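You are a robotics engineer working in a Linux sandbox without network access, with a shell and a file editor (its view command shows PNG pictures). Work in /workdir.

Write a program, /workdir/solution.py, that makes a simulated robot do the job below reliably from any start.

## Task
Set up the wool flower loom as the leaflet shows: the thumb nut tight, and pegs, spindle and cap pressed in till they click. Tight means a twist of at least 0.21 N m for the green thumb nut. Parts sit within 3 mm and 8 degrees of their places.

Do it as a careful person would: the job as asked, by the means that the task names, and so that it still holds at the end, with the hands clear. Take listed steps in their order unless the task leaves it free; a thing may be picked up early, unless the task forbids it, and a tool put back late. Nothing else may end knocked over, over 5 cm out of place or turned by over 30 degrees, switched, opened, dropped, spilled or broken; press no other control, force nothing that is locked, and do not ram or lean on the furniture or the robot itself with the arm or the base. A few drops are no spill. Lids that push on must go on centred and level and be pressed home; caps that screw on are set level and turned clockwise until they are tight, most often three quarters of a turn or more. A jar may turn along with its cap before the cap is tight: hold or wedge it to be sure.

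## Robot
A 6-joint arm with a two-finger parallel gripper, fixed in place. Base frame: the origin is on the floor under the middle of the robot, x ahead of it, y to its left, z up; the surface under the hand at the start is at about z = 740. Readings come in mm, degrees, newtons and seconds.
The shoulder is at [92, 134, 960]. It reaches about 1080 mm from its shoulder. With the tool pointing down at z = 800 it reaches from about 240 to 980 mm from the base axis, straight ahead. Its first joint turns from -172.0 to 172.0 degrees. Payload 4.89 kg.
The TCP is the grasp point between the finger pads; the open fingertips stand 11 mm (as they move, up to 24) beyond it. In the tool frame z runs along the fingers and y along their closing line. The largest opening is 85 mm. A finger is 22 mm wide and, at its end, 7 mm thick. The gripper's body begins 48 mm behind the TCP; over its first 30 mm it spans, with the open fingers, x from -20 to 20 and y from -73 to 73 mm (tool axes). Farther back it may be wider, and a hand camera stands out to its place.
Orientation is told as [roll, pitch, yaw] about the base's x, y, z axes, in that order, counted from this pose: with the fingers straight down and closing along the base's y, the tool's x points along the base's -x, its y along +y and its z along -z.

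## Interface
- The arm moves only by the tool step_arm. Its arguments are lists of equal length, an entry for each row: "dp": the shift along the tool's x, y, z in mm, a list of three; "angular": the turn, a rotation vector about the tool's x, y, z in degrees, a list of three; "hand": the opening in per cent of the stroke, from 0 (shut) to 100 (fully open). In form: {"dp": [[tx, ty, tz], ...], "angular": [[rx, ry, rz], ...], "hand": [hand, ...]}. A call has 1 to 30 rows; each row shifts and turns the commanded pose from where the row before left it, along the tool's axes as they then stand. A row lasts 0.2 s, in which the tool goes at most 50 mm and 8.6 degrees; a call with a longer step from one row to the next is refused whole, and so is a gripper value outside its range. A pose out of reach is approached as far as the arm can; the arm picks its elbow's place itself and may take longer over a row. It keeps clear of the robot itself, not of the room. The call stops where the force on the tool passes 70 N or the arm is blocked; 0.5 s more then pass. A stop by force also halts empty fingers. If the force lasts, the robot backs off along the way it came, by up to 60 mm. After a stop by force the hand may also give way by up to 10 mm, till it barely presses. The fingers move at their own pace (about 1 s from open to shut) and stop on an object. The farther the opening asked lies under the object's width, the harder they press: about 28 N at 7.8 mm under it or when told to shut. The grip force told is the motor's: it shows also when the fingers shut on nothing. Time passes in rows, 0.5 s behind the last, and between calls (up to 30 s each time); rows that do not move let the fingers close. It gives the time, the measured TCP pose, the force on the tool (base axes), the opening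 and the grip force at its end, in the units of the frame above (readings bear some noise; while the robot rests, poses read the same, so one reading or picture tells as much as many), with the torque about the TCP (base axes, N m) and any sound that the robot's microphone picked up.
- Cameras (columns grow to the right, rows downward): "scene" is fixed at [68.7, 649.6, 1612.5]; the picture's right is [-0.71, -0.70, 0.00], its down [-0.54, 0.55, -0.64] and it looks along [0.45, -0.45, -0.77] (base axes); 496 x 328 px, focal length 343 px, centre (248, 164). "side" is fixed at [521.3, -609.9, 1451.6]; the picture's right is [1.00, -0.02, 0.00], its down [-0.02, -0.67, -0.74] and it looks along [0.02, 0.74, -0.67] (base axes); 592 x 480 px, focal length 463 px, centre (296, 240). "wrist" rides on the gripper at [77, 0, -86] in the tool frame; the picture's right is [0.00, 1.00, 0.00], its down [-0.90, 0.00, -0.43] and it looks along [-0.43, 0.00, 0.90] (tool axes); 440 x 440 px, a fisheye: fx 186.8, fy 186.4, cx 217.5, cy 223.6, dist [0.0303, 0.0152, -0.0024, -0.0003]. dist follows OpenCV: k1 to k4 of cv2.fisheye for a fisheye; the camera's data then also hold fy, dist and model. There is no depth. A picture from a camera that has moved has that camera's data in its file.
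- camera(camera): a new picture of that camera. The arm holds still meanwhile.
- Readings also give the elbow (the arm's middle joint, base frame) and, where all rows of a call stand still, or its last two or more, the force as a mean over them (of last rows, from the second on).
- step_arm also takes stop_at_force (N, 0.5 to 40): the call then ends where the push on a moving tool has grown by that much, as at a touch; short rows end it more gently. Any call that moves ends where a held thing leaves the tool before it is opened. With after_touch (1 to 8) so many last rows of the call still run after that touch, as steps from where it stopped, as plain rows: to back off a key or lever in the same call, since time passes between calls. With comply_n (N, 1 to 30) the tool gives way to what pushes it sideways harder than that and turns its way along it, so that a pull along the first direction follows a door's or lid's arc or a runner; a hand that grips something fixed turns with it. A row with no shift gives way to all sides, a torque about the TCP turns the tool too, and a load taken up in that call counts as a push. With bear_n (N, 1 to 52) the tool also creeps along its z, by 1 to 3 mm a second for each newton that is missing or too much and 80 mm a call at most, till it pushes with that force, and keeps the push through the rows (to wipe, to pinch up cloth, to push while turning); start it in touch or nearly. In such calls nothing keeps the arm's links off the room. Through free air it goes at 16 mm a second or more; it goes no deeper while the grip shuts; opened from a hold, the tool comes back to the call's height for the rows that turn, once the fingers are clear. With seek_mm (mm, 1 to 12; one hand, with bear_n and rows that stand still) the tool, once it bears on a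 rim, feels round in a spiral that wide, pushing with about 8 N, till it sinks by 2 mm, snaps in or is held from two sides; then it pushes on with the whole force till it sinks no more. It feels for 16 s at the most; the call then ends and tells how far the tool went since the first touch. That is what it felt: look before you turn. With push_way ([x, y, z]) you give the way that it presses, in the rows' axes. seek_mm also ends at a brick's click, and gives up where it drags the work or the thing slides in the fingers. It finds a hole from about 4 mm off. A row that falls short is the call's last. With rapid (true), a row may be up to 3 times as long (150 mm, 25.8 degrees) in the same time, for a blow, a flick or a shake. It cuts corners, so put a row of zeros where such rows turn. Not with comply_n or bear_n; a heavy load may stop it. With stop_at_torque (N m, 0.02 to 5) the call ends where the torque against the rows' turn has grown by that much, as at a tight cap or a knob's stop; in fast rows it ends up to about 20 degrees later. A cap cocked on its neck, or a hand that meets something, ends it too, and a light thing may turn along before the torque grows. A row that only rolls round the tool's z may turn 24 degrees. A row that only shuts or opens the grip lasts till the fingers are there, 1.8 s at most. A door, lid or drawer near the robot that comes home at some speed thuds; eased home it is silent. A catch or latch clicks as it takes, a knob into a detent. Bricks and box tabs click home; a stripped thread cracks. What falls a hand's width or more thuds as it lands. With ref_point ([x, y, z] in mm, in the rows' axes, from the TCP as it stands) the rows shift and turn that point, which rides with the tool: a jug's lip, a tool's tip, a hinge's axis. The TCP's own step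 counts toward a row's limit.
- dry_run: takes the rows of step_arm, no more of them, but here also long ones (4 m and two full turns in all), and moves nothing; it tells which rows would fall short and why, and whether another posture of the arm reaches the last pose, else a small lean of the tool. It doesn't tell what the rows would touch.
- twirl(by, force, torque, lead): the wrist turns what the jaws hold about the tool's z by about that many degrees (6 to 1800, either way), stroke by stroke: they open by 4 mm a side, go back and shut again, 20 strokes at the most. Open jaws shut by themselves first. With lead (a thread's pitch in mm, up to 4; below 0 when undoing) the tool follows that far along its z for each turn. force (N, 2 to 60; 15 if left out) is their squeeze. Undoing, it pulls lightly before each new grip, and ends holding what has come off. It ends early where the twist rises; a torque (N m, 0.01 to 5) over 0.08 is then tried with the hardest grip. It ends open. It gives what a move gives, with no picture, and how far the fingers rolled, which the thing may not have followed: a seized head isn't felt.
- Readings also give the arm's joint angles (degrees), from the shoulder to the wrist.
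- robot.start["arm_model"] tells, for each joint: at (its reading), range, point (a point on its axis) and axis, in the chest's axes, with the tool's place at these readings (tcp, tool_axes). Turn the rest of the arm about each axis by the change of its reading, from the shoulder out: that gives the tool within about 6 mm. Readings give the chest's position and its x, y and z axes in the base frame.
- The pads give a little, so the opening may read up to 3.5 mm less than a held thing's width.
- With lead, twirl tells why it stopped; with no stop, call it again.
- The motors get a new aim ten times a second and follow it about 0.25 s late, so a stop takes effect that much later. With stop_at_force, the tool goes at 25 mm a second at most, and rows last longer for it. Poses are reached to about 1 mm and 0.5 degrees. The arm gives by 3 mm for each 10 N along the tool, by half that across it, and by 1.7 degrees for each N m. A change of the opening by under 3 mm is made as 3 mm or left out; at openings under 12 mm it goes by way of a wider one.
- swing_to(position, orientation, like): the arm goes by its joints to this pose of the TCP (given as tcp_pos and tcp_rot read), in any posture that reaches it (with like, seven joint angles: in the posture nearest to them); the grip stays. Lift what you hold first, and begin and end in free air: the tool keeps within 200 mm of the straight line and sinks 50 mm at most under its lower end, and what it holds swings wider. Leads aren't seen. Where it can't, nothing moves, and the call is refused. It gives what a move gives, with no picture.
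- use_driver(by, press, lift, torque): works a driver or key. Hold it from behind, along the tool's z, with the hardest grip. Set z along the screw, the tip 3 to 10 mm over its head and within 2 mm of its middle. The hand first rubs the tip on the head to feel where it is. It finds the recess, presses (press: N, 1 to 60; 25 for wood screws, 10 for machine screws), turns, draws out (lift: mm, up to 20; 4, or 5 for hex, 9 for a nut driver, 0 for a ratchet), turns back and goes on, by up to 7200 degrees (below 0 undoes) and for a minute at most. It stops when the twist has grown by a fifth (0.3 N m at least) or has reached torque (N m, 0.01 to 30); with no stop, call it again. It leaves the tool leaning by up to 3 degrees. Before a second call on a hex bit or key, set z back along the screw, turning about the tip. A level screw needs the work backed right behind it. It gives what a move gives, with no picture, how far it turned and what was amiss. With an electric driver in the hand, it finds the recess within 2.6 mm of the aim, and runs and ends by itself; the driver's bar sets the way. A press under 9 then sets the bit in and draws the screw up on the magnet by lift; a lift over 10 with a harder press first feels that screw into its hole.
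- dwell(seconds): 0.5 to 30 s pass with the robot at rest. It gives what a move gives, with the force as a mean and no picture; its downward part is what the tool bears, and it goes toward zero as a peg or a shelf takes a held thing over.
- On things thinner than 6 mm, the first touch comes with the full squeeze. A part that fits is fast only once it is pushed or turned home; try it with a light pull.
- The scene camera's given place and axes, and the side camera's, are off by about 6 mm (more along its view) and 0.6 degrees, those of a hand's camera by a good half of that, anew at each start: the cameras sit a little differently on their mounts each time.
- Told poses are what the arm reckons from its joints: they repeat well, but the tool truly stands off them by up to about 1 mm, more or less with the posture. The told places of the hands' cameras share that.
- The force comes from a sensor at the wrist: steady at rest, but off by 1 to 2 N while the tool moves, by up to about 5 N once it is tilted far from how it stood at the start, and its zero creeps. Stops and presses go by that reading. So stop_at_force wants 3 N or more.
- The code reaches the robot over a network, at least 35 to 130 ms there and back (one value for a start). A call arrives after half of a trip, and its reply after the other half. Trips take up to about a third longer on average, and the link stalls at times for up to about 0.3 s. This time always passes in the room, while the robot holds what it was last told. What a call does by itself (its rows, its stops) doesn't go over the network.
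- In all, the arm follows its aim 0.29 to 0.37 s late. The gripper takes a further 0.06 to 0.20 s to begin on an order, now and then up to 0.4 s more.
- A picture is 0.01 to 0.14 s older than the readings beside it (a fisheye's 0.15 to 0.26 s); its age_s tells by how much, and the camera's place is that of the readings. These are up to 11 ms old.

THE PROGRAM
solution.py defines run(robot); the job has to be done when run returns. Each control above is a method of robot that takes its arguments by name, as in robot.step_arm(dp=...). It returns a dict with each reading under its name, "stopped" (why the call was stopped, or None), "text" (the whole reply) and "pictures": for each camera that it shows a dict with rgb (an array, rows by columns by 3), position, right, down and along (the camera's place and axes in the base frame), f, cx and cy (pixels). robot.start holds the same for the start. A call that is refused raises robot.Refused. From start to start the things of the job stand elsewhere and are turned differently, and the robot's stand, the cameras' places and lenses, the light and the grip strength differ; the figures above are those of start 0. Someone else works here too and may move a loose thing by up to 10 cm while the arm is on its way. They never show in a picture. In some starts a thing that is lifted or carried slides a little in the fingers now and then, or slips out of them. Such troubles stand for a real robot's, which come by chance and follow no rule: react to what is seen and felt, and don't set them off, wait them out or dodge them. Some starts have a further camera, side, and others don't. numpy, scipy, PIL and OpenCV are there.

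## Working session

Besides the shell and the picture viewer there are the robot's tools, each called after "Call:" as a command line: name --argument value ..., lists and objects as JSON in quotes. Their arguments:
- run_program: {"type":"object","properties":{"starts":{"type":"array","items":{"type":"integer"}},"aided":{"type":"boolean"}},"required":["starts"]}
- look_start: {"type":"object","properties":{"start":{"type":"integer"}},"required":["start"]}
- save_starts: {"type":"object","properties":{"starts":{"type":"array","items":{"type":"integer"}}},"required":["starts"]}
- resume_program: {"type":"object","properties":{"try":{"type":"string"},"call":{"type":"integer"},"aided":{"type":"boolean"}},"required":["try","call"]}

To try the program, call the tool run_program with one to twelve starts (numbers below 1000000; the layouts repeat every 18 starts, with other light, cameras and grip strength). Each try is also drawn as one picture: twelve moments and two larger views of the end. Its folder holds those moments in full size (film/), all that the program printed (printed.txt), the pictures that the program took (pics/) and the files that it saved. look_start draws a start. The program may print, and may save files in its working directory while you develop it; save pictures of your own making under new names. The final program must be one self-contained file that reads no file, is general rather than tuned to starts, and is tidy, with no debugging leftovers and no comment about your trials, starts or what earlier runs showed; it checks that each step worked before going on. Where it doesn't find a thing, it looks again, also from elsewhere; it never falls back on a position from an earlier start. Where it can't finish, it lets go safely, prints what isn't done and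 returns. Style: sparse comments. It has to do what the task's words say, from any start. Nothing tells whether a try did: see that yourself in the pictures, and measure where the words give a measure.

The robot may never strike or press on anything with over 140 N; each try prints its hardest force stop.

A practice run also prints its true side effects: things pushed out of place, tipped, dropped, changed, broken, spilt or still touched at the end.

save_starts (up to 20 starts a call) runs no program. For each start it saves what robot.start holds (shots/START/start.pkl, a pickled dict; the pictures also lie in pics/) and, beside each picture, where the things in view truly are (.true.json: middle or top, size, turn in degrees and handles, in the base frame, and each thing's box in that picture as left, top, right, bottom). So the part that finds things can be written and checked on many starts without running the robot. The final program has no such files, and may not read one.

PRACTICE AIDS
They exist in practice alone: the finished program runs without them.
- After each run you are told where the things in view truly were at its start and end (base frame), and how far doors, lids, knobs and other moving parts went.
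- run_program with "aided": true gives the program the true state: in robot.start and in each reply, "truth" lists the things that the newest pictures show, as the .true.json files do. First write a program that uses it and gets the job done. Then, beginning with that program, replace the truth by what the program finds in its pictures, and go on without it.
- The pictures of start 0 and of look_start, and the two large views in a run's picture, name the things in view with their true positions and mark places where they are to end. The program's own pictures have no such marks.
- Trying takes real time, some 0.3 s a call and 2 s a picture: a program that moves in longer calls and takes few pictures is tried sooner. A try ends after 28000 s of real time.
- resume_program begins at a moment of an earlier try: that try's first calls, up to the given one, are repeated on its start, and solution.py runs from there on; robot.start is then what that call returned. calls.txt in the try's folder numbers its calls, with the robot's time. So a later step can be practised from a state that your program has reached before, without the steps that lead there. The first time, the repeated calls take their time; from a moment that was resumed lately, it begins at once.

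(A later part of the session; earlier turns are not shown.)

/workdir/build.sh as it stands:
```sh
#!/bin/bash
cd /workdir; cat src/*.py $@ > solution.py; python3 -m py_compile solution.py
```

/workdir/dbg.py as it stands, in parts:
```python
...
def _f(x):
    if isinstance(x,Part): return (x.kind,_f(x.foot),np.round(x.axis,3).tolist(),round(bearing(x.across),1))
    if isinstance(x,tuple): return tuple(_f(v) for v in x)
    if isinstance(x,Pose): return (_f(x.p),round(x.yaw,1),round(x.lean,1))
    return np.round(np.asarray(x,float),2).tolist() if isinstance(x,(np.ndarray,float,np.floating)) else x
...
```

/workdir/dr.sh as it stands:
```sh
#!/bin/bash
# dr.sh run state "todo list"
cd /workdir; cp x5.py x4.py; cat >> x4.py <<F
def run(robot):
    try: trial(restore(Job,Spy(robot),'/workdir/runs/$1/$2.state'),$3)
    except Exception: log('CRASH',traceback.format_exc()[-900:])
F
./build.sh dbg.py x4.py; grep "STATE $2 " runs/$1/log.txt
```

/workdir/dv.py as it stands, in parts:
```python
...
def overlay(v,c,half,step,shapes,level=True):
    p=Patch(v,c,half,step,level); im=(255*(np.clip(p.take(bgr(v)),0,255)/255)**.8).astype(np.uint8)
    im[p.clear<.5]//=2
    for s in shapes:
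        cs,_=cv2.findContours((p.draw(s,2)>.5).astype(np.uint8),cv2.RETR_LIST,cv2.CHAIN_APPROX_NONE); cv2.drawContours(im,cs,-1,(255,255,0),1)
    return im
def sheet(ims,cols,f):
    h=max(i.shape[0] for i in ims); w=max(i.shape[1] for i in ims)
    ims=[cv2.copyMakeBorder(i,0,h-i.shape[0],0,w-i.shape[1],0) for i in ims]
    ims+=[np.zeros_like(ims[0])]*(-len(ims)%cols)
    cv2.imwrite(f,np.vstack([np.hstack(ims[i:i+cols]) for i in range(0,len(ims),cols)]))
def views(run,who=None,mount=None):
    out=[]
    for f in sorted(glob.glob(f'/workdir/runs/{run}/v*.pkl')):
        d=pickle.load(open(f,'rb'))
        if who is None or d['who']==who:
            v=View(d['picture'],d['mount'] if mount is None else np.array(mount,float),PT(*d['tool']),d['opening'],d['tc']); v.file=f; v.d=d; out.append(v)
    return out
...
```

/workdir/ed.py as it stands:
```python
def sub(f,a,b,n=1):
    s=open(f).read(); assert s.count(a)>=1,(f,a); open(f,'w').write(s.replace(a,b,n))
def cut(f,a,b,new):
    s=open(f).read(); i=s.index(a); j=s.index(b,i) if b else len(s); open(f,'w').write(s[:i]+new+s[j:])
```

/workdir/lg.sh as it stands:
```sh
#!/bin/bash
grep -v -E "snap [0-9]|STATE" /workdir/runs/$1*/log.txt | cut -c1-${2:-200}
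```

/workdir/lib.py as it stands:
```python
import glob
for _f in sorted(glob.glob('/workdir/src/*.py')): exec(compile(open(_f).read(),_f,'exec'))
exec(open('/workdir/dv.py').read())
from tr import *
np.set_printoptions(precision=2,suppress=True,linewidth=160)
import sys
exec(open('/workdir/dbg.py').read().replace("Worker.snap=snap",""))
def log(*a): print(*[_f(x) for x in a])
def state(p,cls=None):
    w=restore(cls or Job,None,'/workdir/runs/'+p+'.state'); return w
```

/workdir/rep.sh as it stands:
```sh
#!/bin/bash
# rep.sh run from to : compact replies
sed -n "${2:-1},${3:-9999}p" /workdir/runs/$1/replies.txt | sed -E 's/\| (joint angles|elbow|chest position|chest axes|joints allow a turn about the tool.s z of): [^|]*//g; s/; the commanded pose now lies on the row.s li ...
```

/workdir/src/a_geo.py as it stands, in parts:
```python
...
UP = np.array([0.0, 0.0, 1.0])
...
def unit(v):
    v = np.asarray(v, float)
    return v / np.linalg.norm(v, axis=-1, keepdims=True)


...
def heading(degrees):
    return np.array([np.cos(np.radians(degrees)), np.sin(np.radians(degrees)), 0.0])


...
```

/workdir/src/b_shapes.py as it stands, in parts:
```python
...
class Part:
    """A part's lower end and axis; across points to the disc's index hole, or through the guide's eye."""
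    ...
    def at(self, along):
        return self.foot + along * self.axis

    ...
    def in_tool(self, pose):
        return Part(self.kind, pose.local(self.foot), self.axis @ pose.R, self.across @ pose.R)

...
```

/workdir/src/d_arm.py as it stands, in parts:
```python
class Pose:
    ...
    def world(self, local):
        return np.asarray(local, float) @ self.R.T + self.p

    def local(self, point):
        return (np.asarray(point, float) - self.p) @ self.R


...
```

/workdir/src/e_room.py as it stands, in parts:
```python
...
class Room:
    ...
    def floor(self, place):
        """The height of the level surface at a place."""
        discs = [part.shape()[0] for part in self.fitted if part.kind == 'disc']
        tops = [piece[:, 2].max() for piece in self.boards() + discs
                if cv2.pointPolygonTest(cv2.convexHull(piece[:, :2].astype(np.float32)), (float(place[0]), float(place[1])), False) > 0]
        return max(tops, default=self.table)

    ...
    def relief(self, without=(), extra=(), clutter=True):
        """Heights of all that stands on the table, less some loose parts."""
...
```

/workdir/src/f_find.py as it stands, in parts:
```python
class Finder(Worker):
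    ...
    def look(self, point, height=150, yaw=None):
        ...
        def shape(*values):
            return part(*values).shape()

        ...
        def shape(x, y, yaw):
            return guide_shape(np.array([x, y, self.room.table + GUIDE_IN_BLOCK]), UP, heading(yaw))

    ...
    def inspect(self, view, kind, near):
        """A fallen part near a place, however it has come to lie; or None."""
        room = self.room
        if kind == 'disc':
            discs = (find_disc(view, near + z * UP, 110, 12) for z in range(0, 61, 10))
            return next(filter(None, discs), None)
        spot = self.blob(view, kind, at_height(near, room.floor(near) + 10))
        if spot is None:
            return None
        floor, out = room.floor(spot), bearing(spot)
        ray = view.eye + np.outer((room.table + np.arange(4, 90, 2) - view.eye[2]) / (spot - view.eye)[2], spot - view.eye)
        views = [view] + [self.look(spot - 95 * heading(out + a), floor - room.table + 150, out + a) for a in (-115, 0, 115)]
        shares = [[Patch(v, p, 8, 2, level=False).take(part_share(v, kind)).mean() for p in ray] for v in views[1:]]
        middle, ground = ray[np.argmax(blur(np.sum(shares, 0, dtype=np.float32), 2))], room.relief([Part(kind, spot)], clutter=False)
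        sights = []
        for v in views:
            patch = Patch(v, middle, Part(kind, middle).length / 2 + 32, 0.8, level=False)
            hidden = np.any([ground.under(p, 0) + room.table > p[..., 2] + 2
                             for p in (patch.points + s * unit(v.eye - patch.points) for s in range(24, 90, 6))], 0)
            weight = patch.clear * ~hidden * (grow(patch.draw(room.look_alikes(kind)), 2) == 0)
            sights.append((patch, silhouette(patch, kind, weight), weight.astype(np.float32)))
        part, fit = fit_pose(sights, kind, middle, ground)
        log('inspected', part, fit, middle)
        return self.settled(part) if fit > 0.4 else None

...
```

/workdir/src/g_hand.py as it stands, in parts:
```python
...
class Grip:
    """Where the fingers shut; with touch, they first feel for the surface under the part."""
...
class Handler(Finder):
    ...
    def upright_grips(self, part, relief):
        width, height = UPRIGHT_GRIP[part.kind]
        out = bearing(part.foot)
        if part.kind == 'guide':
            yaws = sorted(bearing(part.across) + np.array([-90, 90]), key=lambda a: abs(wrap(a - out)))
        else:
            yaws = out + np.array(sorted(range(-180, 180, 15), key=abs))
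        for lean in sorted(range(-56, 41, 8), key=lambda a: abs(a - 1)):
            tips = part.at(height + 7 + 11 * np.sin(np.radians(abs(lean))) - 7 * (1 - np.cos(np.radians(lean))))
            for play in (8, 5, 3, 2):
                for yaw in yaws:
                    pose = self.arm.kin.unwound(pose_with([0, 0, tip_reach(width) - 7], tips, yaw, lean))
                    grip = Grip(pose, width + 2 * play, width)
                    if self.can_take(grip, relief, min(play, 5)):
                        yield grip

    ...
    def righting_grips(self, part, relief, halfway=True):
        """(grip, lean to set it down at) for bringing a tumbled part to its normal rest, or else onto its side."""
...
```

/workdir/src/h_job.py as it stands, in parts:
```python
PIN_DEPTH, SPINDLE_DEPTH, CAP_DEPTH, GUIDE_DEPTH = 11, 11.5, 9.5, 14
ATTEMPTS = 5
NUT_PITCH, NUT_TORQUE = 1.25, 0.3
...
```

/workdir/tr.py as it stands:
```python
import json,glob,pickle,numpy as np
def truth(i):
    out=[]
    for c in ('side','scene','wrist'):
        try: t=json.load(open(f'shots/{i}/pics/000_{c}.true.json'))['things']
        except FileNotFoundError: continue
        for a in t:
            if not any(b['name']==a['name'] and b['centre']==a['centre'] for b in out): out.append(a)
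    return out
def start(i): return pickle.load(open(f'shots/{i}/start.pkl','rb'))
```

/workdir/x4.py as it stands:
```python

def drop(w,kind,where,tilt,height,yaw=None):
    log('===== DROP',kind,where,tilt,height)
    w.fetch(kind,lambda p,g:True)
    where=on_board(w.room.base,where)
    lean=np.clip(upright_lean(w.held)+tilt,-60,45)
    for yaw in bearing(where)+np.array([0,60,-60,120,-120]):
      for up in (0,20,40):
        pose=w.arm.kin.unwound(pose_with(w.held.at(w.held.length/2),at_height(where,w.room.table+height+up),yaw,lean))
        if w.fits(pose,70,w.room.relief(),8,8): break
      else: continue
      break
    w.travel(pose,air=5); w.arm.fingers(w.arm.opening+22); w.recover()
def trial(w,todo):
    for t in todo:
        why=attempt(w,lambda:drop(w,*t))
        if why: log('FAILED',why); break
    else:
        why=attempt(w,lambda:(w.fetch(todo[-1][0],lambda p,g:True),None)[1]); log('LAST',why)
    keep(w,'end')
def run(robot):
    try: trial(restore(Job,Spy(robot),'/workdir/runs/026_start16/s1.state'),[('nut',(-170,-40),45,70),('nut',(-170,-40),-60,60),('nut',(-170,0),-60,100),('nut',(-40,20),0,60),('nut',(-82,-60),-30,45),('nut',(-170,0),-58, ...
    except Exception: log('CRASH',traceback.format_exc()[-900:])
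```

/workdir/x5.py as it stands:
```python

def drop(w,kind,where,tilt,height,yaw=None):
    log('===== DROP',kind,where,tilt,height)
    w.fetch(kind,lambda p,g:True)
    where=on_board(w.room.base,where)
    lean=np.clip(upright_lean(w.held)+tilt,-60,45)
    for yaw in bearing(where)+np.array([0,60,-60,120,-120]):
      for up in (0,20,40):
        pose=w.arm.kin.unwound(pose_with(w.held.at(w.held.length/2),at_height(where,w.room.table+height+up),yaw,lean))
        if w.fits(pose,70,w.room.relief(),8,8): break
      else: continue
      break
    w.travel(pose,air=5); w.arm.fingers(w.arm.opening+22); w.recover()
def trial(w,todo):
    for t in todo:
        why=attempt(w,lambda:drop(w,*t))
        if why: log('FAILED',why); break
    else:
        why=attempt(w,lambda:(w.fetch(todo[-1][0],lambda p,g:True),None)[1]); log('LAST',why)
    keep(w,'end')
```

```bash
cd /workdir && ./lg.sh 028 170 | grep -v -E "still|poses"; grep -n "snap" runs/028_start16/log.txt | awk '{print $1,$3,$4}' | cut -d: -f2 | tr '\n' ';'
```

```text
[50] ===== DROP nut (-170, -40) 45 70
[52] found nut 0.5 [551.93, 479.08] 0.8 739.9
[52] fetch ('nut', [551.93, 479.08, 739.9], [0.0, 0.0, 1.0], 0.0) True None (10.96, 0.0, 46, 30)
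[58] gripped nut 30 30.4 39.7 [-0.43, -0.08, -0.26]
[64] ===== DROP nut (-170, -40) -60 60
[72] inspected ('nut', [531.57, 382.16, 740.25], [0.064, -0.04, 0.997], -128.2) 0.82 [533.84, 383.92, 743.9]
[72] fetch ('nut', [532.08, 381.84, 739.9], [0.0, 0.0, 1.0], -128.2) True None (35.66, 0.0, 46, 30)
[79] gripped nut 30 30.8 39.5 [0.12, 0.16, -0.16]
[85] ===== DROP nut (-170, 0) -60 100
[93] inspected ('nut', [528.57, 330.57, 739.5], [0.038, -0.072, 0.997], -54.5) 0.81 [530.4, 330.64, 743.9]
[93] fetch ('nut', [528.88, 330.0, 739.9], [0.0, 0.0, 1.0], -54.5) True None (31.96, 0.0, 46, 30)
[99] gripped nut 30 30.1 40.3 [-0.28, -0.3, 0.64]
[105] ===== DROP nut (-40, 20) 0 60
[113] inspected ('nut', [505.16, 364.77, 740.19], [0.063, -0.028, 0.998], 104.4) 0.82 [507.03, 365.23, 743.9]
[113] fetch ('nut', [505.66, 364.54, 739.9], [0.0, 0.0, 1.0], 104.4) True None (35.79, 0.0, 46, 30)
[119] gripped nut 30 30.4 40.0 [0.24, -0.14, -0.16]
[125] ===== DROP nut (-82, -60) -30 45
[133] inspected ('nut', [614.2, 370.44, 790.33], [0.052, 0.05, -0.997], -104.4) 0.8 [607.01, 369.56, 779.9]
[133] fetch ('nut', [614.62, 370.84, 775.9], [0.0, 0.0, 1.0], -104.4) True None (31.11, 0.0, 46, 30)
[139] gripped nut 30 30.1 39.5 [0.68, -0.24, -0.46]
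[145] ===== DROP nut (-170, 0) -58 25
[153] inspected ('nut', [493.09, 327.9, 753.8], [-0.809, -0.586, 0.048], 127.7) 0.85 [485.76, 323.61, 755.9]
[153] fetch ('nut', [493.09, 327.9, 754.48], [-0.809, -0.586, 0.048], 127.7) False -57.23 (180.0, 30.0, 42, 30)
[159] gripped nut 30 30.8 40.3 [-0.03, 0.38, 1.45]
[172] inspected ('nut', [479.79, 320.69, 739.34], [-0.018, -0.03, 0.999], 73.4) 0.8 [479.7, 320.67, 743.9]
[172] fetch ('nut', [479.65, 320.46, 739.9], [0.0, 0.0, 1.0], 73.4) True None (33.75, 0.0, 46, 30)
[179] gripped nut 30 30.4 39.9 [0.25, -0.76, 0.14]
[193] inspected ('nut', [511.52, 382.61, 740.04], [0.011, -0.04, 0.999], 61.8) 0.82 [512.85, 383.79, 743.9]
[193] fetch ('nut', [511.61, 382.29, 739.9], [0.0, 0.0, 1.0], 61.8) True None (36.77, 0.0, 46, 30)
[198] gripped nut 30 30.1 40.1 [-0.11, 0.21, 0.14]
[199] LAST None
[52] 1 look;[54] 2 descend;[66] 3 look;[68] 4 look;[70] 5 look;[72] 6 look;[74] 7 descend;[87] 8 look;[89] 9 look;[91] 10 look;[93] 11 look;[95] 12 descend;[107] 13 look;[109] 14 look;[111] 15 look;[113] 16 look;[115] 17 descend;[127] 18 look;[129] 19 look;[131] 20 look;[133] 21 look;[135] 22 descend;[147] 23 look;[149] 24 look;[151] 25 look;[153] 26 look;[155] 27 descend;[166] 28 look;[168] 29 look;[170] 30 look;[172] 31 look;[174] 32 descend;[187] 33 look;[189] 34 look;[191] 35 look;[193] 36 look;[195] 37 descend;
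```

```bash
cd /workdir && cat > t8.py <<'E'
from lib import *
vs=views('028_start16')
ims=[]
for idx,part in (((1,2),Part('nut',[551.93, 479.08, 739.9])),((4,5,6),Part('nut',[532.08, 381.84, 739.9])),((9,10),Part('nut',[528.88, 330.0, 739.9])),((14,15),Part('nut',[505.66, 364.54, 739.9])),((19,20,21),Part('nut',[614.62, 370.84, 775.9])),((23,24,25,26),Part('nut',[493.09, 327.9, 754.48], unit([-0.809, -0.586, 0.048]))),((29,30),Part('nut',[479.65, 320.46, 739.9])),((34,35),Part('nut',[511.61, 382.29, 739.9]))):
    for i in idx:
        ims.append(overlay(vs[i-1],part.at(8),24,0.2,[part.shape()],False))
sheet(ims,5,'v/a.png')
E
python3 t8.py
```

```text
(no output)
```

View /workdir/v/a.png

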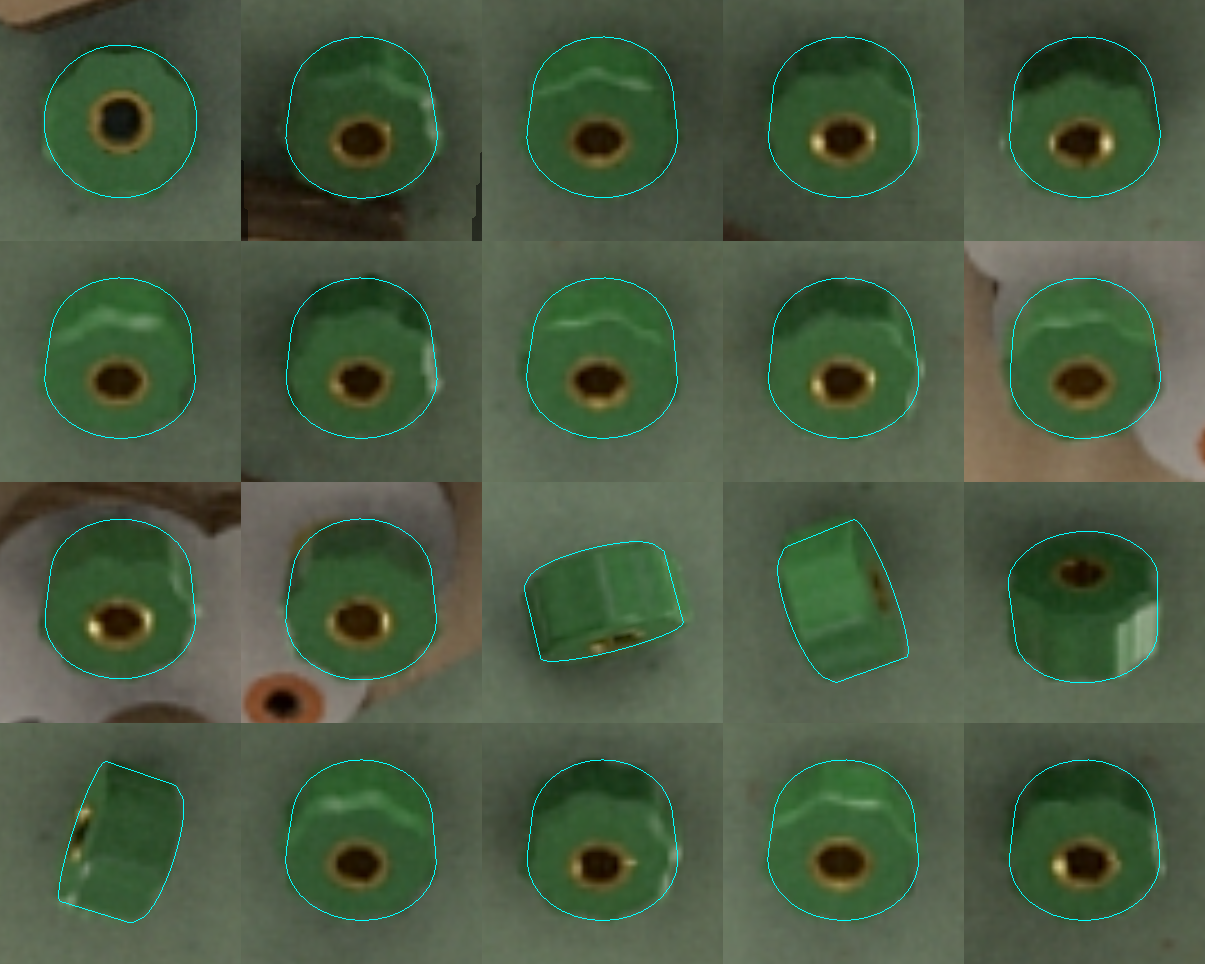

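```bash
cd /workdir && ./dr.sh 026_start16 s6 "[('orange',(-80,-60),0,60),('orange',(-75,-90),40,60),('orange',(-50,-15),30,80),('orange',(-62,55),20,95),('orange',(-30,55),0,115),('orange',(0,-230),0,70)]"
```

```text
[215] STATE s6 call 215
```

Call:
resume_program --try "026_start16" --call 215

```text
start 16: the program ran to its end; ended at 1105 s after 213 calls; force stops 0; side effects: loom orange2 is still touched; picture: runs/029_start16/film.png
truly, at the start (base frame, mm): white petal disc middle [701.0, 616.0, 755.0], turned 164.0 degrees; orange wool bobbin middle [558.0, 626.0, 770.0], turned -159.0 degrees; blue yarn guide middle [682.0, 31.0, 782.0], turned -82.0 degrees; green thumb nut middle [552.0, 479.0, 748.0], turned -131.0 degrees; orange loom peg middle [558.0, -32.0, 747.0], turned 139.0 degrees; orange loom peg middle [539.0, 223.0, 747.0], turned 33.0 degrees; orange loom peg middle [673.0, -48.0, 747.0], turned -148.0 degrees; orange loom peg middle [556.0, 41.0, 747.0], turned -174.0 degrees; yellow loom peg middle [763.0, 436.0, 747.0], turned 152.0 degrees; yellow loom peg middle [564.0, 198.0, 747.0], turned -151.0 degrees; yellow loom peg middle [677.0, -104.0, 747.0], turned 61.0 degrees; yellow loom peg middle [785.0, 258.0, 747.0], turned 86.0 degrees; wooden spindle middle [765.0, 379.0, 750.0], turned -165.0 degrees; red spindle cap middle [742.0, 120.0, 750.0], turned 158.0 degrees; peg block middle [635.0, 67.0, 750.0], turned -82.0 degrees
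truly, at the end (base frame, mm): white petal disc middle [655.0, 405.0, 777.0], turned -90.0 degrees; orange wool bobbin middle [558.0, 626.0, 770.0], turned -159.0 degrees; blue yarn guide middle [682.0, 31.0, 782.0], turned -82.0 degrees; green thumb nut middle [655.0, 405.0, 800.0], turned -141.0 degrees; orange loom peg middle [558.0, -32.0, 747.0], turned 139.0 degrees; orange loom peg middle [412.0, 226.0, 747.0], turned -103.0 degrees; orange loom peg middle [520.0, 179.0, 769.0], turned 53.0 degrees; orange loom peg middle [556.0, 41.0, 747.0], turned -174.0 degrees; yellow loom peg middle [689.0, 372.0, 785.0], turned -8.0 degrees; yellow loom peg middle [622.0, 372.0, 785.0], turned -109.0 degrees; yellow loom peg middle [688.0, 439.0, 785.0], turned 91.0 degrees; yellow loom peg middle [622.0, 438.0, 785.0], turned 106.0 degrees; wooden spindle middle [765.0, 379.0, 750.0], turned -165.0 degrees; red spindle cap middle [742.0, 120.0, 750.0], turned 158.0 degrees; peg block middle [635.0, 67.0, 750.0], turned -82.0 degrees; leaflet middle [949.0, 286.0, 873.0], turned -94.0 degrees
```

```bash
cd /workdir && ./lg.sh 029 170 | grep -v -E "still|touch"
```

```text
[215] ===== DROP orange (-80, -60) 0 60
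[218] found orange 0.73 [673.06, -47.55, 120.21] 0.89 739.9
[218] fetch ('orange', [687.39, -72.15, 745.34], [-0.503, 0.863, 0.05], -149.8) False None (0.0, 0.0, 24.0, 12.0)
[228] gripped orange 12.0 11.5 39.9 [-0.01, 0.38, -0.55]
[235] found orange 0.64 [679.83, -80.56, 120.08] 0.88 739.9
[235] fetch ('orange', [694.1, -105.2, 745.34], [-0.501, 0.864, 0.05], -149.9) True None (-180.0, 37.14, 25, 12)
[245] gripped orange 12 11.5 39.4 [0.23, 0.01, 0.9]
[252] ===== DROP orange (-75, -90) 40 60
[260] poses [(0.891, [-1.0, 0.02, 0.04]), (0.728, [1.0, -0.02, -0.06]), (0.891, [-1.0, 0.02, 0.04]), (0.891, [-1.0, 0.02, 0.04]), (0.729, [1.0, -0.02, -0.05]), (0.73, [1.
[260] inspected ('orange', [569.79, 288.17, 744.78], [-0.999, 0.022, 0.037], 89.4) 0.89 [535.65, 288.38, 743.9]
[260] fetch ('orange', [569.77, 288.17, 745.34], [-0.999, 0.022, 0.05], -91.2) True None (-180.0, 37.14, 25, 12)
[268] gripped orange 12 11.5 40.0 [0.4, -0.39, 0.1]
[274] ===== DROP orange (-50, -15) 30 80
[283] poses [(0.916, [0.24, -0.97, 0.06]), (0.737, [-0.24, 0.97, -0.09]), (0.917, [0.24, -0.97, 0.06]), (0.737, [-0.24, 0.97, -0.09]), (0.741, [-0.24, 0.97, -0.08]), (0.7
[283] inspected ('orange', [511.36, 308.25, 744.6], [0.238, -0.97, 0.057], -166.4) 0.92 [518.23, 277.87, 743.9]
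[283] fetch ('orange', [511.35, 308.26, 745.34], [0.238, -0.97, 0.05], 13.8) True None (180.0, 37.14, 25, 12)
[292] gripped orange 12 12.1 39.7 [-0.57, 0.52, 0.2]
[298] ===== DROP orange (-62, 55) 20 95
[306] poses [(0.906, [-0.44, -0.9, 0.06]), (0.729, [0.44, 0.9, -0.08]), (0.728, [0.44, 0.89, -0.1]), (0.905, [-0.44, -0.9, 0.06]), (0.904, [-0.44, -0.9, 0.06]), (0.737, [
[306] inspected ('orange', [536.77, 382.7, 744.65], [-0.44, -0.896, 0.06], 151.4) 0.91 [521.27, 354.44, 743.9]
[306] fetch ('orange', [536.77, 382.72, 745.34], [-0.44, -0.897, 0.05], -26.1) True None (180.0, 37.14, 25, 12)
[315] gripped orange 12 11.5 39.8 [0.67, -0.0, -0.1]
[321] ===== DROP orange (-30, 55) 0 115
[329] poses [(0.907, [-0.08, -1.0, 0.05]), (0.742, [0.07, 1.0, -0.06]), (0.746, [0.07, 1.0, -0.04]), (0.907, [-0.08, -1.0, 0.05]), (0.907, [-0.08, -1.0, 0.05]), (0.745, [
[329] inspected ('orange', [553.63, 425.75, 744.57], [-0.077, -0.996, 0.053], 176.0) 0.91 [550.64, 393.68, 743.9]
[329] fetch ('orange', [553.63, 425.75, 745.34], [-0.077, -0.996, 0.05], -4.4) False None (90.0, 0.0, 69.3, 57.3)
[338] gripped orange 57.3 57.6 38.8 [0.36, 0.19, 0.11]
[351] poses [(0.925, [-0.09, -0.99, 0.05]), (0.737, [0.07, 0.99, -0.09]), (0.924, [-0.09, -0.99, 0.05]), (0.745, [0.09, 0.99, -0.06]), (0.925, [-0.09, -0.99, 0.05]), (0.7
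[351] inspected ('orange', [520.7, 428.2, 744.82], [-0.088, -0.995, 0.053], 174.3) 0.93 [518.01, 396.5, 743.9]
[351] fetch ('orange', [520.7, 428.21, 745.34], [-0.088, -0.995, 0.05], -5.1) True None (180.0, 37.14, 25, 12)
[358] gripped orange 12 12.1 39.1 [0.04, 0.12, 0.0]
[364] ===== DROP orange (0, -230) 0 70
[372] poses [(0.883, [0.83, -0.55, 0.06]), (0.708, [-0.83, 0.54, -0.1]), (0.882, [0.83, -0.55, 0.06]), (0.711, [-0.83, 0.55, -0.08]), (0.884, [0.83, -0.55, 0.06]), (0.709
[372] inspected ('orange', [434.56, 358.27, 744.37], [0.831, -0.553, 0.058], -123.8) 0.88 [459.86, 338.02, 743.9]
[372] fetch ('orange', [434.55, 358.28, 745.34], [0.831, -0.554, 0.05], 56.3) True None (180.0, 37.14, 25, 12)
[380] gripped orange 12 12.1 39.4 [-0.19, 0.26, 0.1]
[395] poses [(0.738, [-0.93, -0.37, 0.05]), (0.605, [0.93, 0.36, -0.07]), (0.738, [-0.93, -0.37, 0.05]), (0.612, [0.93, 0.37, -0.04]), (0.59, [0.92, 0.37, -0.12]), (0.614
[395] inspected ('orange', [663.7, 124.02, 763.79], [-0.928, -0.368, 0.05], 110.8) 0.74 [634.39, 112.51, 763.9]
[395] fetch ('orange', [663.7, 124.02, 765.34], [-0.928, -0.368, 0.05], -68.4) False None (0.0, 0.0, 24.0, 12.0)
[404] gripped orange 12.0 11.5 39.9 [-0.2, 0.09, -0.75]
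[419] poses [(0.87, [-0.78, 0.62, 0.05]), (0.713, [0.78, -0.62, -0.06]), (0.871, [-0.78, 0.62, 0.05]), (0.71, [0.78, -0.62, -0.07]), (0.587, [-0.74, 0.56, -0.37]), (0.711
[419] inspected ('orange', [542.33, 161.68, 744.41], [-0.782, 0.622, 0.049], 52.1) 0.87 [517.92, 181.36, 743.9]
[419] fetch ('orange', [542.33, 161.69, 745.34], [-0.782, 0.622, 0.05], -128.5) True None (-180.0, 37.14, 25, 12)
[427] gripped orange 12 11.5 39.3 [0.23, 0.2, 0.0]
[428] LAST None
```

```bash
cd /workdir && ./dr.sh 026_start16 s13 "[('guide',(-170,-40),0,70),('guide',(-45,-90),10,90),('guide',(-80,-90),20,70),('guide',(0,-260),0,80)]"
```

```text
[449] STATE s13 call 449
```

Call:
resume_program --try "026_start16" --call 449

```text
start 16: the program ran to its end; ended at 3924 s after 1003 calls; force stops 0; side effects: none; picture: runs/030_start16/film.png
truly, at the start (base frame, mm): white petal disc middle [701.0, 616.0, 755.0], turned 164.0 degrees; orange wool bobbin middle [558.0, 626.0, 770.0], turned -159.0 degrees; blue yarn guide middle [682.0, 31.0, 782.0], turned -82.0 degrees; green thumb nut middle [552.0, 479.0, 748.0], turned -131.0 degrees; orange loom peg middle [558.0, -32.0, 747.0], turned 139.0 degrees; orange loom peg middle [539.0, 223.0, 747.0], turned 33.0 degrees; orange loom peg middle [673.0, -48.0, 747.0], turned -148.0 degrees; orange loom peg middle [556.0, 41.0, 747.0], turned -174.0 degrees; yellow loom peg middle [763.0, 436.0, 747.0], turned 152.0 degrees; yellow loom peg middle [564.0, 198.0, 747.0], turned -151.0 degrees; yellow loom peg middle [677.0, -104.0, 747.0], turned 61.0 degrees; yellow loom peg middle [785.0, 258.0, 747.0], turned 86.0 degrees; wooden spindle middle [765.0, 379.0, 750.0], turned -165.0 degrees; red spindle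 cap middle [742.0, 120.0, 750.0], turned 158.0 degrees; peg block middle [635.0, 67.0, 750.0], turned -82.0 degrees
truly, at the end (base frame, mm): white petal disc middle [655.0, 405.0, 777.0], turned -90.0 degrees; orange wool bobbin middle [680.0, 245.0, 797.0], turned 172.0 degrees; blue yarn guide middle [470.0, 345.0, 745.0], turned -137.0 degrees; green thumb nut middle [655.0, 405.0, 800.0], turned -141.0 degrees; orange loom peg middle [713.0, 405.0, 793.0], turned -19.0 degrees; orange loom peg middle [597.0, 405.0, 793.0], turned 40.0 degrees; orange loom peg middle [655.0, 347.0, 793.0], turned -127.0 degrees; orange loom peg middle [655.0, 463.0, 793.0], turned 94.0 degrees; yellow loom peg middle [689.0, 372.0, 785.0], turned -26.0 degrees; yellow loom peg middle [622.0, 372.0, 785.0], turned -110.0 degrees; yellow loom peg middle [688.0, 439.0, 785.0], turned 89.0 degrees; yellow loom peg middle [622.0, 439.0, 785.0], turned 106.0 degrees; red spindle cap middle [680.0, 245.0, 839.0], turned 148.0 degrees; peg block middle [635.0, 67.0, 750.0], turned -82.0 degrees
```

```bash
cd /workdir && ./lg.sh 030 200 | head -40; grep -n "snap" runs/030_start16/log.txt | head -20| awk '{print $1,$3,$4}' | cut -d: -f2 | tr '\n' ';'
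```

```text
[449] ===== DROP guide (-170, -40) 0 70
[452] found guide 0.58 681.65 30.76 97.11 0.83 97.46
[452] fetch ('guide', [681.65, 30.76, 747.9], [0.0, 0.0, 1.0], 97.1) True None (7.11, 0.0, 26, 10)
[454] still guide [-2.0, 0.0] 0.3
[458] gripped guide 10 10.1 40.3 [-0.35, -0.06, 0.39]
[464] ===== DROP guide (-45, -90) 10 90
[472] poses [(0.663, [0.02, 0.02, -1.0]), (0.898, [0.01, -0.0, 1.0]), (0.508, [-0.07, -0.06, -1.0]), (0.508, [0.14, 0.09, -0.99]), (0.897, [0.0, -0.0, 1.0]), (0.897, [0.0, -0.0, 1.0])]
[472] inspected ('guide', [485.3, 310.28, 739.19], [0.005, -0.003, 1.0], 125.3) 0.9 [485.82, 310.29, 791.9]
[472] fetch ('guide', [485.48, 310.19, 739.9], [0.0, 0.0, 1.0], 125.3) True None (35.35, 0.0, 26, 10)
[474] still guide [4.0, 22.0] -0.27
[474] MISSED the guide has been moved
[484] poses [(0.897, [-0.37, 0.93, -0.0]), (0.619, [0.37, -0.93, -0.05]), (0.743, [-0.37, 0.93, 0.01]), (0.619, [0.36, -0.93, -0.03]), (0.62, [0.37, -0.93, -0.05]), (0.58, [0.33, -0.94, -0.07])]
[484] inspected ('guide', [482.36, 313.54, 744.72], [-0.369, 0.929, -0.001], -157.7) 0.9 [467.65, 351.31, 743.9]
[484] fetch ('guide', [482.36, 313.54, 745.93], [-0.369, 0.929, -0.001], -157.7) False -55.05 (-180.0, 35.0, 22, 10)
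[487] still guide [-1.0, 0.0] 0.82
[488] MISSED the hand met something on its way down to the guide
[498] poses [(0.898, [-0.37, 0.93, -0.01]), (0.613, [0.38, -0.93, -0.05]), (0.613, [0.38, -0.93, -0.05]), (0.71, [-0.35, 0.94, -0.03]), (0.737, [-0.37, 0.93, -0.0]), (0.564, [0.34, -0.94, -0.11])]
[498] inspected ('guide', [482.38, 313.33, 744.76], [-0.368, 0.93, -0.008], -152.8) 0.9 [468.0, 350.36, 743.9]
[498] fetch ('guide', [482.38, 313.33, 746.39], [-0.368, 0.93, -0.008], -152.8) False -55.46 (-180.0, 35.0, 22, 10)
[501] still guide [-1.0, 0.0] 0.82
[502] MISSED the hand met something on its way down to the guide
[512] poses [(0.892, [-0.37, 0.93, -0.01]), (0.61, [0.38, -0.93, -0.05]), (0.609, [0.37, -0.93, -0.05]), (0.711, [-0.35, 0.94, -0.02]), (0.737, [-0.37, 0.93, -0.0]), (0.562, [0.34, -0.94, -0.09])]
[512] inspected ('guide', [482.29, 313.47, 744.7], [-0.368, 0.93, -0.006], -154.4) 0.89 [468.11, 350.17, 743.9]
[512] fetch ('guide', [482.29, 313.47, 746.42], [-0.368, 0.93, -0.006], -154.4) False -55.36 (-180.0, 35.0, 22, 10)
[515] still guide [-1.0, 0.0] 0.81
[516] MISSED the hand met something on its way down to the guide
[526] poses [(0.899, [-0.37, 0.93, -0.01]), (0.614, [0.38, -0.93, -0.05]), (0.614, [0.38, -0.93, -0.05]), (0.714, [-0.35, 0.94, -0.02]), (0.74, [-0.37, 0.93, -0.01]), (0.565, [0.33, -0.94, -0.1])]
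[526] inspected ('guide', [482.34, 313.39, 745.03], [-0.368, 0.93, -0.006], -154.2) 0.9 [467.99, 350.21, 743.9]
[526] fetch ('guide', [482.34, 313.39, 746.26], [-0.368, 0.93, -0.006], -154.2) False -55.33 (-180.0, 35.0, 22, 10)
[529] still guide [-1.0, 0.0] 0.81
[530] MISSED the hand met something on its way down to the guide
[540] poses [(0.896, [-0.37, 0.93, -0.01]), (0.611, [0.38, -0.92, -0.05]), (0.612, [0.38, -0.92, -0.05]), (0.712, [-0.35, 0.94, -0.03]), (0.738, [-0.37, 0.93, 0.0]), (0.562, [0.34, -0.94, -0.09])]
[540] inspected ('guide', [482.28, 313.35, 744.77], [-0.367, 0.93, -0.008], -153.9) 0.9 [468.12, 350.11, 743.9]
[540] fetch ('guide', [482.28, 313.35, 746.65], [-0.367, 0.93, -0.008], -153.9) False -55.47 (-180.0, 35.0, 22, 10)
[543] still guide [-1.0, 0.0] 0.81
[544] MISSED the hand met something on its way down to the guide
[554] poses [(0.9, [-0.37, 0.93, -0.01]), (0.609, [0.38, -0.92, -0.06]), (0.611, [0.38, -0.92, -0.05]), (0.71, [-0.35, 0.94, -0.03]), (0.737, [-0.37, 0.93, -0.0]), (0.563, [0.34, -0.94, -0.1])]
[554] inspected ('guide', [482.21, 313.34, 744.67], [-0.366, 0.93, -0.006], -153.9) 0.9 [467.99, 350.21, 743.9]
[554] fetch ('guide', [482.21, 313.34, 746.25], [-0.366, 0.93, -0.006], -153.9) False -55.36 (-180.0, 35.0, 22, 10)
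[557] still guide [-1.0, 0.0] 0.81
[452] 1 look;[454] 2 descend;[466] 3 look;[468] 4 look;[470] 5 look;[472] 6 look;[474] 7 descend;[478] 8 look;[480] 9 look;[482] 10 look;[484] 11 look;[487] 12 descend;[492] 13 look;[494] 14 look;[496] 15 look;[498] 16 look;[501] 17 descend;[506] 18 look;[508] 19 look;[510] 20 look;
```

```bash
cd /workdir && cat > e1.py <<'E'
from ed import *
sub('src/f_find.py','''        views = [view] + [self.look(spot - 95 * heading(out + a), floor - room.table + 150, out + a) for a in (-115, 0, 115)]
''','''        height = max(150, 115 + Part(kind, spot).length)
        views = [view] + [self.look(spot - 0.63 * height * heading(out + a), floor - room.table + height, out + a) for a in (-115, 0, 115)]
''')
sub('src/g_hand.py','''                grip = Grip(pose, width + 2 * play, width)
                if np.abs(between[:, 1]).max() < width / 2 + 1.5 and between[:, 2].min() > -44 \\''','''                spare = pose.world(fingers)[:, 2].min() - points[:, 2].min()
                grip = Grip(pose, width + 2 * play, width, spare < 2 and points[:, 2].min() < self.room.floor(pose.p) + 1)
                if spare > 0.3 and np.abs(between[:, 1]).max() < width / 2 + 1.5 and between[:, 2].min() > -44 \\''')
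E
python3 e1.py; sed -i 's/^ATTEMPTS = 5/ATTEMPTS = 5/' src/h_job.py; sed -i 's/^def trial(w,todo):/def trial(w,todo):\n    global ATTEMPTS; ATTEMPTS=1/' x5.py; ./dr.sh 026_start16 s13 "[('guide',(-170,-40),0,70),('guide',(-170,-40),30,70),('guide',(-45,-90),10,90),('guide',(-80,-90),20,70),('guide',(0,-260),0,80)]"
```

```text
[449] STATE s13 call 449
```

Call:
resume_program --try "026_start16" --call 449

```text
start 16: the program ran to its end; ended at 1282 s after 55 calls; force stops 0; side effects: none; picture: runs/031_start16/film.png
truly, at the start (base frame, mm): white petal disc middle [701.0, 616.0, 755.0], turned 164.0 degrees; orange wool bobbin middle [558.0, 626.0, 770.0], turned -159.0 degrees; blue yarn guide middle [682.0, 31.0, 782.0], turned -82.0 degrees; green thumb nut middle [552.0, 479.0, 748.0], turned -131.0 degrees; orange loom peg middle [558.0, -32.0, 747.0], turned 139.0 degrees; orange loom peg middle [539.0, 223.0, 747.0], turned 33.0 degrees; orange loom peg middle [673.0, -48.0, 747.0], turned -148.0 degrees; orange loom peg middle [556.0, 41.0, 747.0], turned -174.0 degrees; yellow loom peg middle [763.0, 436.0, 747.0], turned 152.0 degrees; yellow loom peg middle [564.0, 198.0, 747.0], turned -151.0 degrees; yellow loom peg middle [677.0, -104.0, 747.0], turned 61.0 degrees; yellow loom peg middle [785.0, 258.0, 747.0], turned 86.0 degrees; wooden spindle middle [765.0, 379.0, 750.0], turned -165.0 degrees; red spindle cap middle [742.0, 120.0, 750.0], turned 158.0 degrees; peg block middle [635.0, 67.0, 750.0], turned -82.0 degrees
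truly, at the end (base frame, mm): white petal disc middle [655.0, 405.0, 777.0], turned -90.0 degrees; orange wool bobbin middle [680.0, 245.0, 797.0], turned 172.0 degrees; blue yarn guide middle [487.0, 273.0, 745.0], turned -168.0 degrees; green thumb nut middle [655.0, 405.0, 800.0], turned -141.0 degrees; orange loom peg middle [713.0, 405.0, 793.0], turned -19.0 degrees; orange loom peg middle [597.0, 405.0, 793.0], turned 40.0 degrees; orange loom peg middle [655.0, 347.0, 793.0], turned -127.0 degrees; orange loom peg middle [655.0, 463.0, 793.0], turned 94.0 degrees; yellow loom peg middle [689.0, 372.0, 785.0], turned -26.0 degrees; yellow loom peg middle [622.0, 372.0, 785.0], turned -110.0 degrees; yellow loom peg middle [688.0, 439.0, 785.0], turned 89.0 degrees; yellow loom peg middle [622.0, 439.0, 785.0], turned 106.0 degrees; red spindle cap middle [680.0, 245.0, 839.0], turned 148.0 degrees; peg block middle [635.0, 67.0, 750.0], turned -82.0 degrees
```

```bash
cd /workdir && ./lg.sh 031 200 | head -40; grep -n "snap" runs/031_start16/log.txt | head -20| awk '{print $1,$3,$4}' | cut -d: -f2 | tr '\n' ';'
```

```text
[449] ===== DROP guide (-170, -40) 0 70
[452] found guide 0.58 681.64 30.76 97.19 0.83 97.47
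[452] fetch ('guide', [681.64, 30.76, 747.9], [0.0, 0.0, 1.0], 97.2) True None (7.19, 0.0, 26, 10)
[454] still guide [-1.5, 0.0] 0.33
[457] gripped guide 10 10.1 39.6 [0.16, -0.16, 0.29]
[463] ===== DROP guide (-170, -40) 30 70
[471] poses [(0.653, [0.02, 0.02, -1.0]), (0.893, [0.01, -0.0, 1.0]), (0.635, [-0.06, -0.04, -1.0]), (0.841, [0.01, -0.0, 1.0]), (0.587, [0.14, 0.09, -0.99]), (0.892, [0.01, -0.0, 1.0])]
[471] inspected ('guide', [484.34, 310.6, 738.75], [0.005, -0.001, 1.0], 123.8) 0.89 [484.63, 310.74, 791.9]
[471] fetch ('guide', [484.53, 310.55, 739.9], [0.0, 0.0, 1.0], 123.8) True None (33.77, 0.0, 26, 10)
[473] still guide [0.0, -0.5] 0.65
[477] gripped guide 10 10.1 39.6 [-0.03, -0.15, 0.39]
[483] ===== DROP guide (-45, -90) 10 90
[491] poses [(0.888, [-1.0, -0.07, -0.0]), (0.626, [1.0, 0.06, -0.06]), (0.753, [-1.0, -0.06, 0.0]), (0.752, [-1.0, -0.06, 0.0]), (0.626, [1.0, 0.07, -0.05]), (0.514, [0.99, 0.04, -0.16])]
[491] inspected ('guide', [494.5, 273.58, 744.11], [-0.998, -0.069, -0.002], 92.4) 0.89 [454.88, 270.77, 743.9]
[491] fetch ('guide', [494.5, 273.58, 745.94], [-0.998, -0.069, -0.002], 92.4) False -55.11 (180.0, 35.0, 22, 10)
[493] still guide [0.0, 0.0] 0.78
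[498] touch [-0.09, -0.38, -0.86]
[500] gripped guide 10 10.1 39.7 [0.11, -0.38, 0.24]
[501] FAULT the guide was lost in lifting
[504] FAILED the guide was lost in lifting
[452] 1 look;[454] 2 descend;[465] 3 look;[467] 4 look;[469] 5 look;[471] 6 look;[473] 7 descend;[485] 8 look;[487] 9 look;[489] 10 look;[491] 11 look;[493] 12 descend;
```

```bash
cd /workdir && ./rep.sh 031_start16 496 504 | cut -c1-330; cat > t8.py <<'E'
from lib import *
from lib import _f
vs=views('031_start16')
part=Part('guide',[494.5, 273.58, 745.0], unit([-0.998, -0.069, -0.002]),UP)
ims=[overlay(vs[i-1],part.at(35),45,0.25,[part.shape()],False) for i in (8,9,10,11,12)]
sheet(ims,3,'v/a.png')
w=state('026_start16/s13')
for first in (8,):
    it=iter(vs[first:first+3]); w.look=lambda *a:next(it)
    p=w.inspect(vs[first-1],'guide',np.array([480,270,740.]));print(p.across)
    g,lean=next(w.righting_grips(p,w.room.relief([p])))
    print(_f(p.in_tool(g.pose)),[g.pose.local(p.at(s)) for s in (24,28,32,36,40)])
E
python3 t8.py
```

```text
poses [(0.886, [-1.0, -0.07, -0.0]), (0.627, [1.0, 0.07, -0.07]), (0.885, [-1.0, -0.07, 0.0]), (0.754, [-1.0, -0.06, 0.01]), (0.627, [1.0, 0.06, -0.06]), (0.52, [0.99, 0.05, -0.15])]
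inspected ('guide', [494.52, 273.56, 744.08], [-0.998, -0.069, -0.001], 93.6) 0.89 [454.53, 270.66, 743.9]
[-0.01  0.09 -1.  ]
('guide', [-11.67, 0.0, 33.87], [0.819, -0.0, -0.573], 8.9) [array([ 8.  ,  0.  , 20.11]), array([11.28,  0.  , 17.82]), array([14.56,  0.  , 15.53]), array([17.83,  0.  , 13.24]), array([21.11,  0.  , 10.94])]
```

View /workdir/v/a.png

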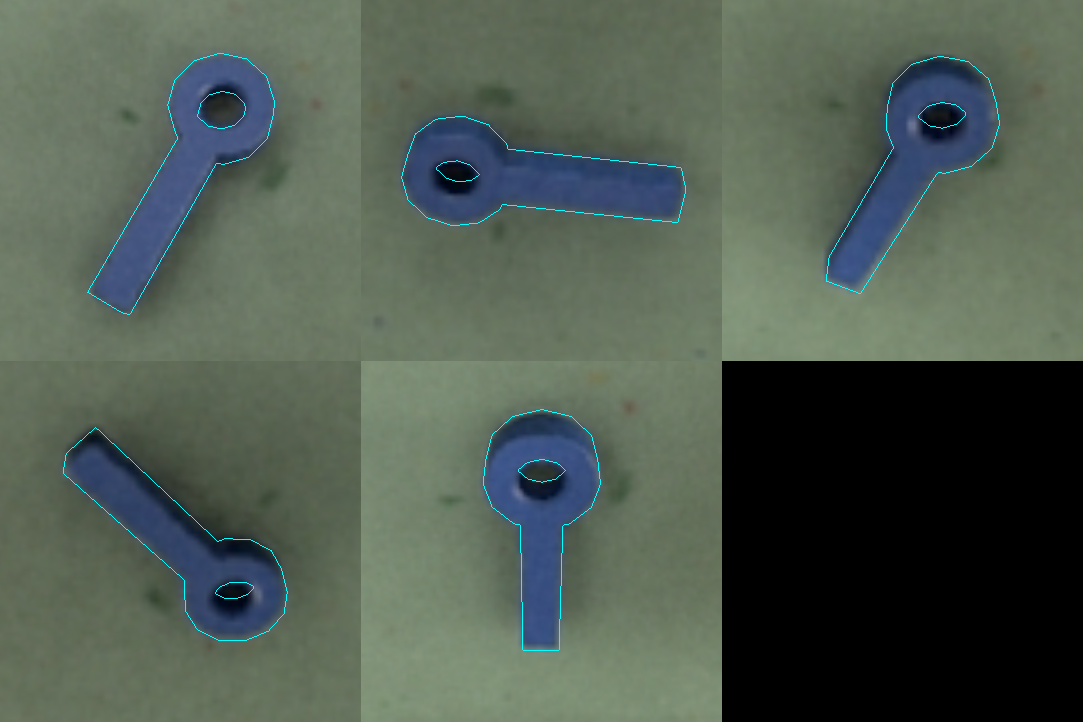

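```bash
cd /workdir && cat rep.sh; sed -n 48,54p runs/031_start16/replies.txt | cut -c1-420
```

```text
#!/bin/bash
# rep.sh run from to : compact replies
sed -n "${2:-1},${3:-9999}p" /workdir/runs/$1/replies.txt | sed -E 's/\| (joint angles|elbow|chest position|chest axes|joints allow a turn about the tool.s z of): [^|]*//g; s/; the commanded pose now lies on the row.s line, as far along as the tool got//; s/the force on the tool changed by as much as was asked/TOUCH/; s/wrist_//g; s/tcp_//g; s/time_s: //; s/finger_force/ff/'
[497] step_arm {} 2 25.88235294117647 | time_s: 1268.7 | tcp_pos: [465.5, 271.1, 769.4] | tcp_rot: [0.3, -35.0, 3.6] | wrist_force: [0.6, -1.9, 0.4] | wrist_torque: [0.24, 0.11, 0.16] | opening: 22.0 | finger_force: 0.1 | joint angles: [23.3, 35.9, 0.0, 141.7, 211.1, 100.9, 16.4] | elbow: [285.8, 105.1, 1304.1] | joints allow a turn about the tool's z of: [150.0, -190.0] | chest position: [-0.0, 0.0, 960.2] | chest a
[498] step_arm {'stop_at_force': 4} 14 25.88235294117647 | time_s: 1270.6 | tcp_pos: [465.5, 271.2, 766.1] | tcp_rot: [0.2, -35.0, 3.6] | wrist_force: [-0.7, -1.3, 0.7] | wrist_torque: [0.19, -0.02, 0.09] | opening: 22.0 | finger_force: 0.1 | joint angles: [23.4, 36.6, 0.0, 141.6, 211.8, 101.0, 16.4] | elbow: [290.2, 107.1, 1301.2] | joints allow a turn about the tool's z of: [150.0, -190.0] | chest position: [-0.0, 
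[499] step_arm {} 3 25.88235294117647 | time_s: 1271.9 | tcp_pos: [465.7, 271.1, 767.1] | tcp_rot: [0.3, -35.0, 3.6] | wrist_force: [-0.8, -1.0, 0.9] | mean force: [-0.82, -1.01, 0.5] | wrist_torque: [0.13, -0.01, 0.05] | opening: 22.0 | finger_force: 0.1 | joint angles: [23.4, 36.4, 0.0, 141.7, 211.6, 100.9, 16.4] | elbow: [288.9, 106.1, 1302.1] | joints allow a turn about the tool's z of: [150.0, -190.0] | chest po
[500] step_arm {} 3 0.0 | time_s: 1273.8 | tcp_pos: [465.7, 271.2, 767.2] | tcp_rot: [-0.2, -34.6, 3.8] | wrist_force: [-0.9, -0.6, 0.3] | mean force: [-0.94, -0.77, 0.4] | wrist_torque: [0.12, -0.08, 0.03] | opening: 10.1 | finger_force: 39.7 | joint angles: [23.5, 36.1, 0.0, 141.5, 210.6, 101.2, 16.4] | elbow: [287.1, 105.8, 1302.9] | joints allow a turn about the tool's z of: [150.0, -190.0] | chest position: [-0.
[501] step_arm {} 14 0.0 | time_s: 1277.3 | tcp_pos: [465.6, 271.3, 853.0] | tcp_rot: [-0.2, -34.6, 3.8] | wrist_force: [-0.1, -1.1, -1.0] | mean force: [-0.1, -1.22, -0.91] | wrist_torque: [0.21, -0.07, 0.06] | opening: 0.0 | finger_force: 32.0 | joint angles: [23.5, 17.8, 0.0, 141.7, 192.5, 101.2, 16.4] | elbow: [176.0, 57.8, 1364.8] | joints allow a turn about the tool's z of: [150.0, -190.0] | chest position: [-0
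[502] step_arm {} 3 0.0 | time_s: 1278.7 | tcp_pos: [465.6, 271.3, 853.0] | tcp_rot: [-0.2, -34.6, 3.8] | wrist_force: [0.0, -1.3, -0.8] | mean force: [0.0, -1.29, -0.79] | wrist_torque: [0.22, -0.05, 0.09] | opening: 0.0 | finger_force: 32.0 | joint angles: [23.5, 17.8, 0.0, 141.7, 192.5, 101.2, 16.4] | elbow: [176.0, 57.8, 1364.8] | joints allow a turn about the tool's z of: [150.0, -190.0] | chest position: [-0.0,
[503] step_arm {} 3 23.529411764705884 | time_s: 1280.4 | tcp_pos: [465.6, 271.3, 853.0] | tcp_rot: [-0.2, -34.6, 3.8] | wrist_force: [0.3, -1.2, -0.6] | mean force: [0.0, -1.29, -0.84] | wrist_torque: [0.22, 0.0, 0.08] | opening: 20.0 | finger_force: 0.1 | joint angles: [23.5, 17.8, 0.0, 141.7, 192.5, 101.2, 16.4] | elbow: [176.0, 57.8, 1364.8] | joints allow a turn about the tool's z of: [150.0, -190.0] | chest pos
```

```bash
cd /workdir && grep -o "heard[^|]*" runs/031_start16/replies.txt; sed -n 52p runs/031_start16/replies.txt | cut -c400-; sed -i 's/ATTEMPTS=1/ATTEMPTS=2/' x5.py; ./dr.sh 026_start16 s13 "[('guide',(-170,-40),30,70),('guide',(-45,-90),10,90),('guide',(-80,-90),20,70),('guide',(0,-260),0,80)]"
```

```text
| chest position: [-0.0, 0.0, 960.2] | chest axes: [[1.0, 0.0, 0.0], [0.0, 1.0, 0.0], [0.0, 0.0, 1.0]] | stopped in row 14: the held thing left the tool; the commanded pose is now the measured one
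[449] STATE s13 call 449
```

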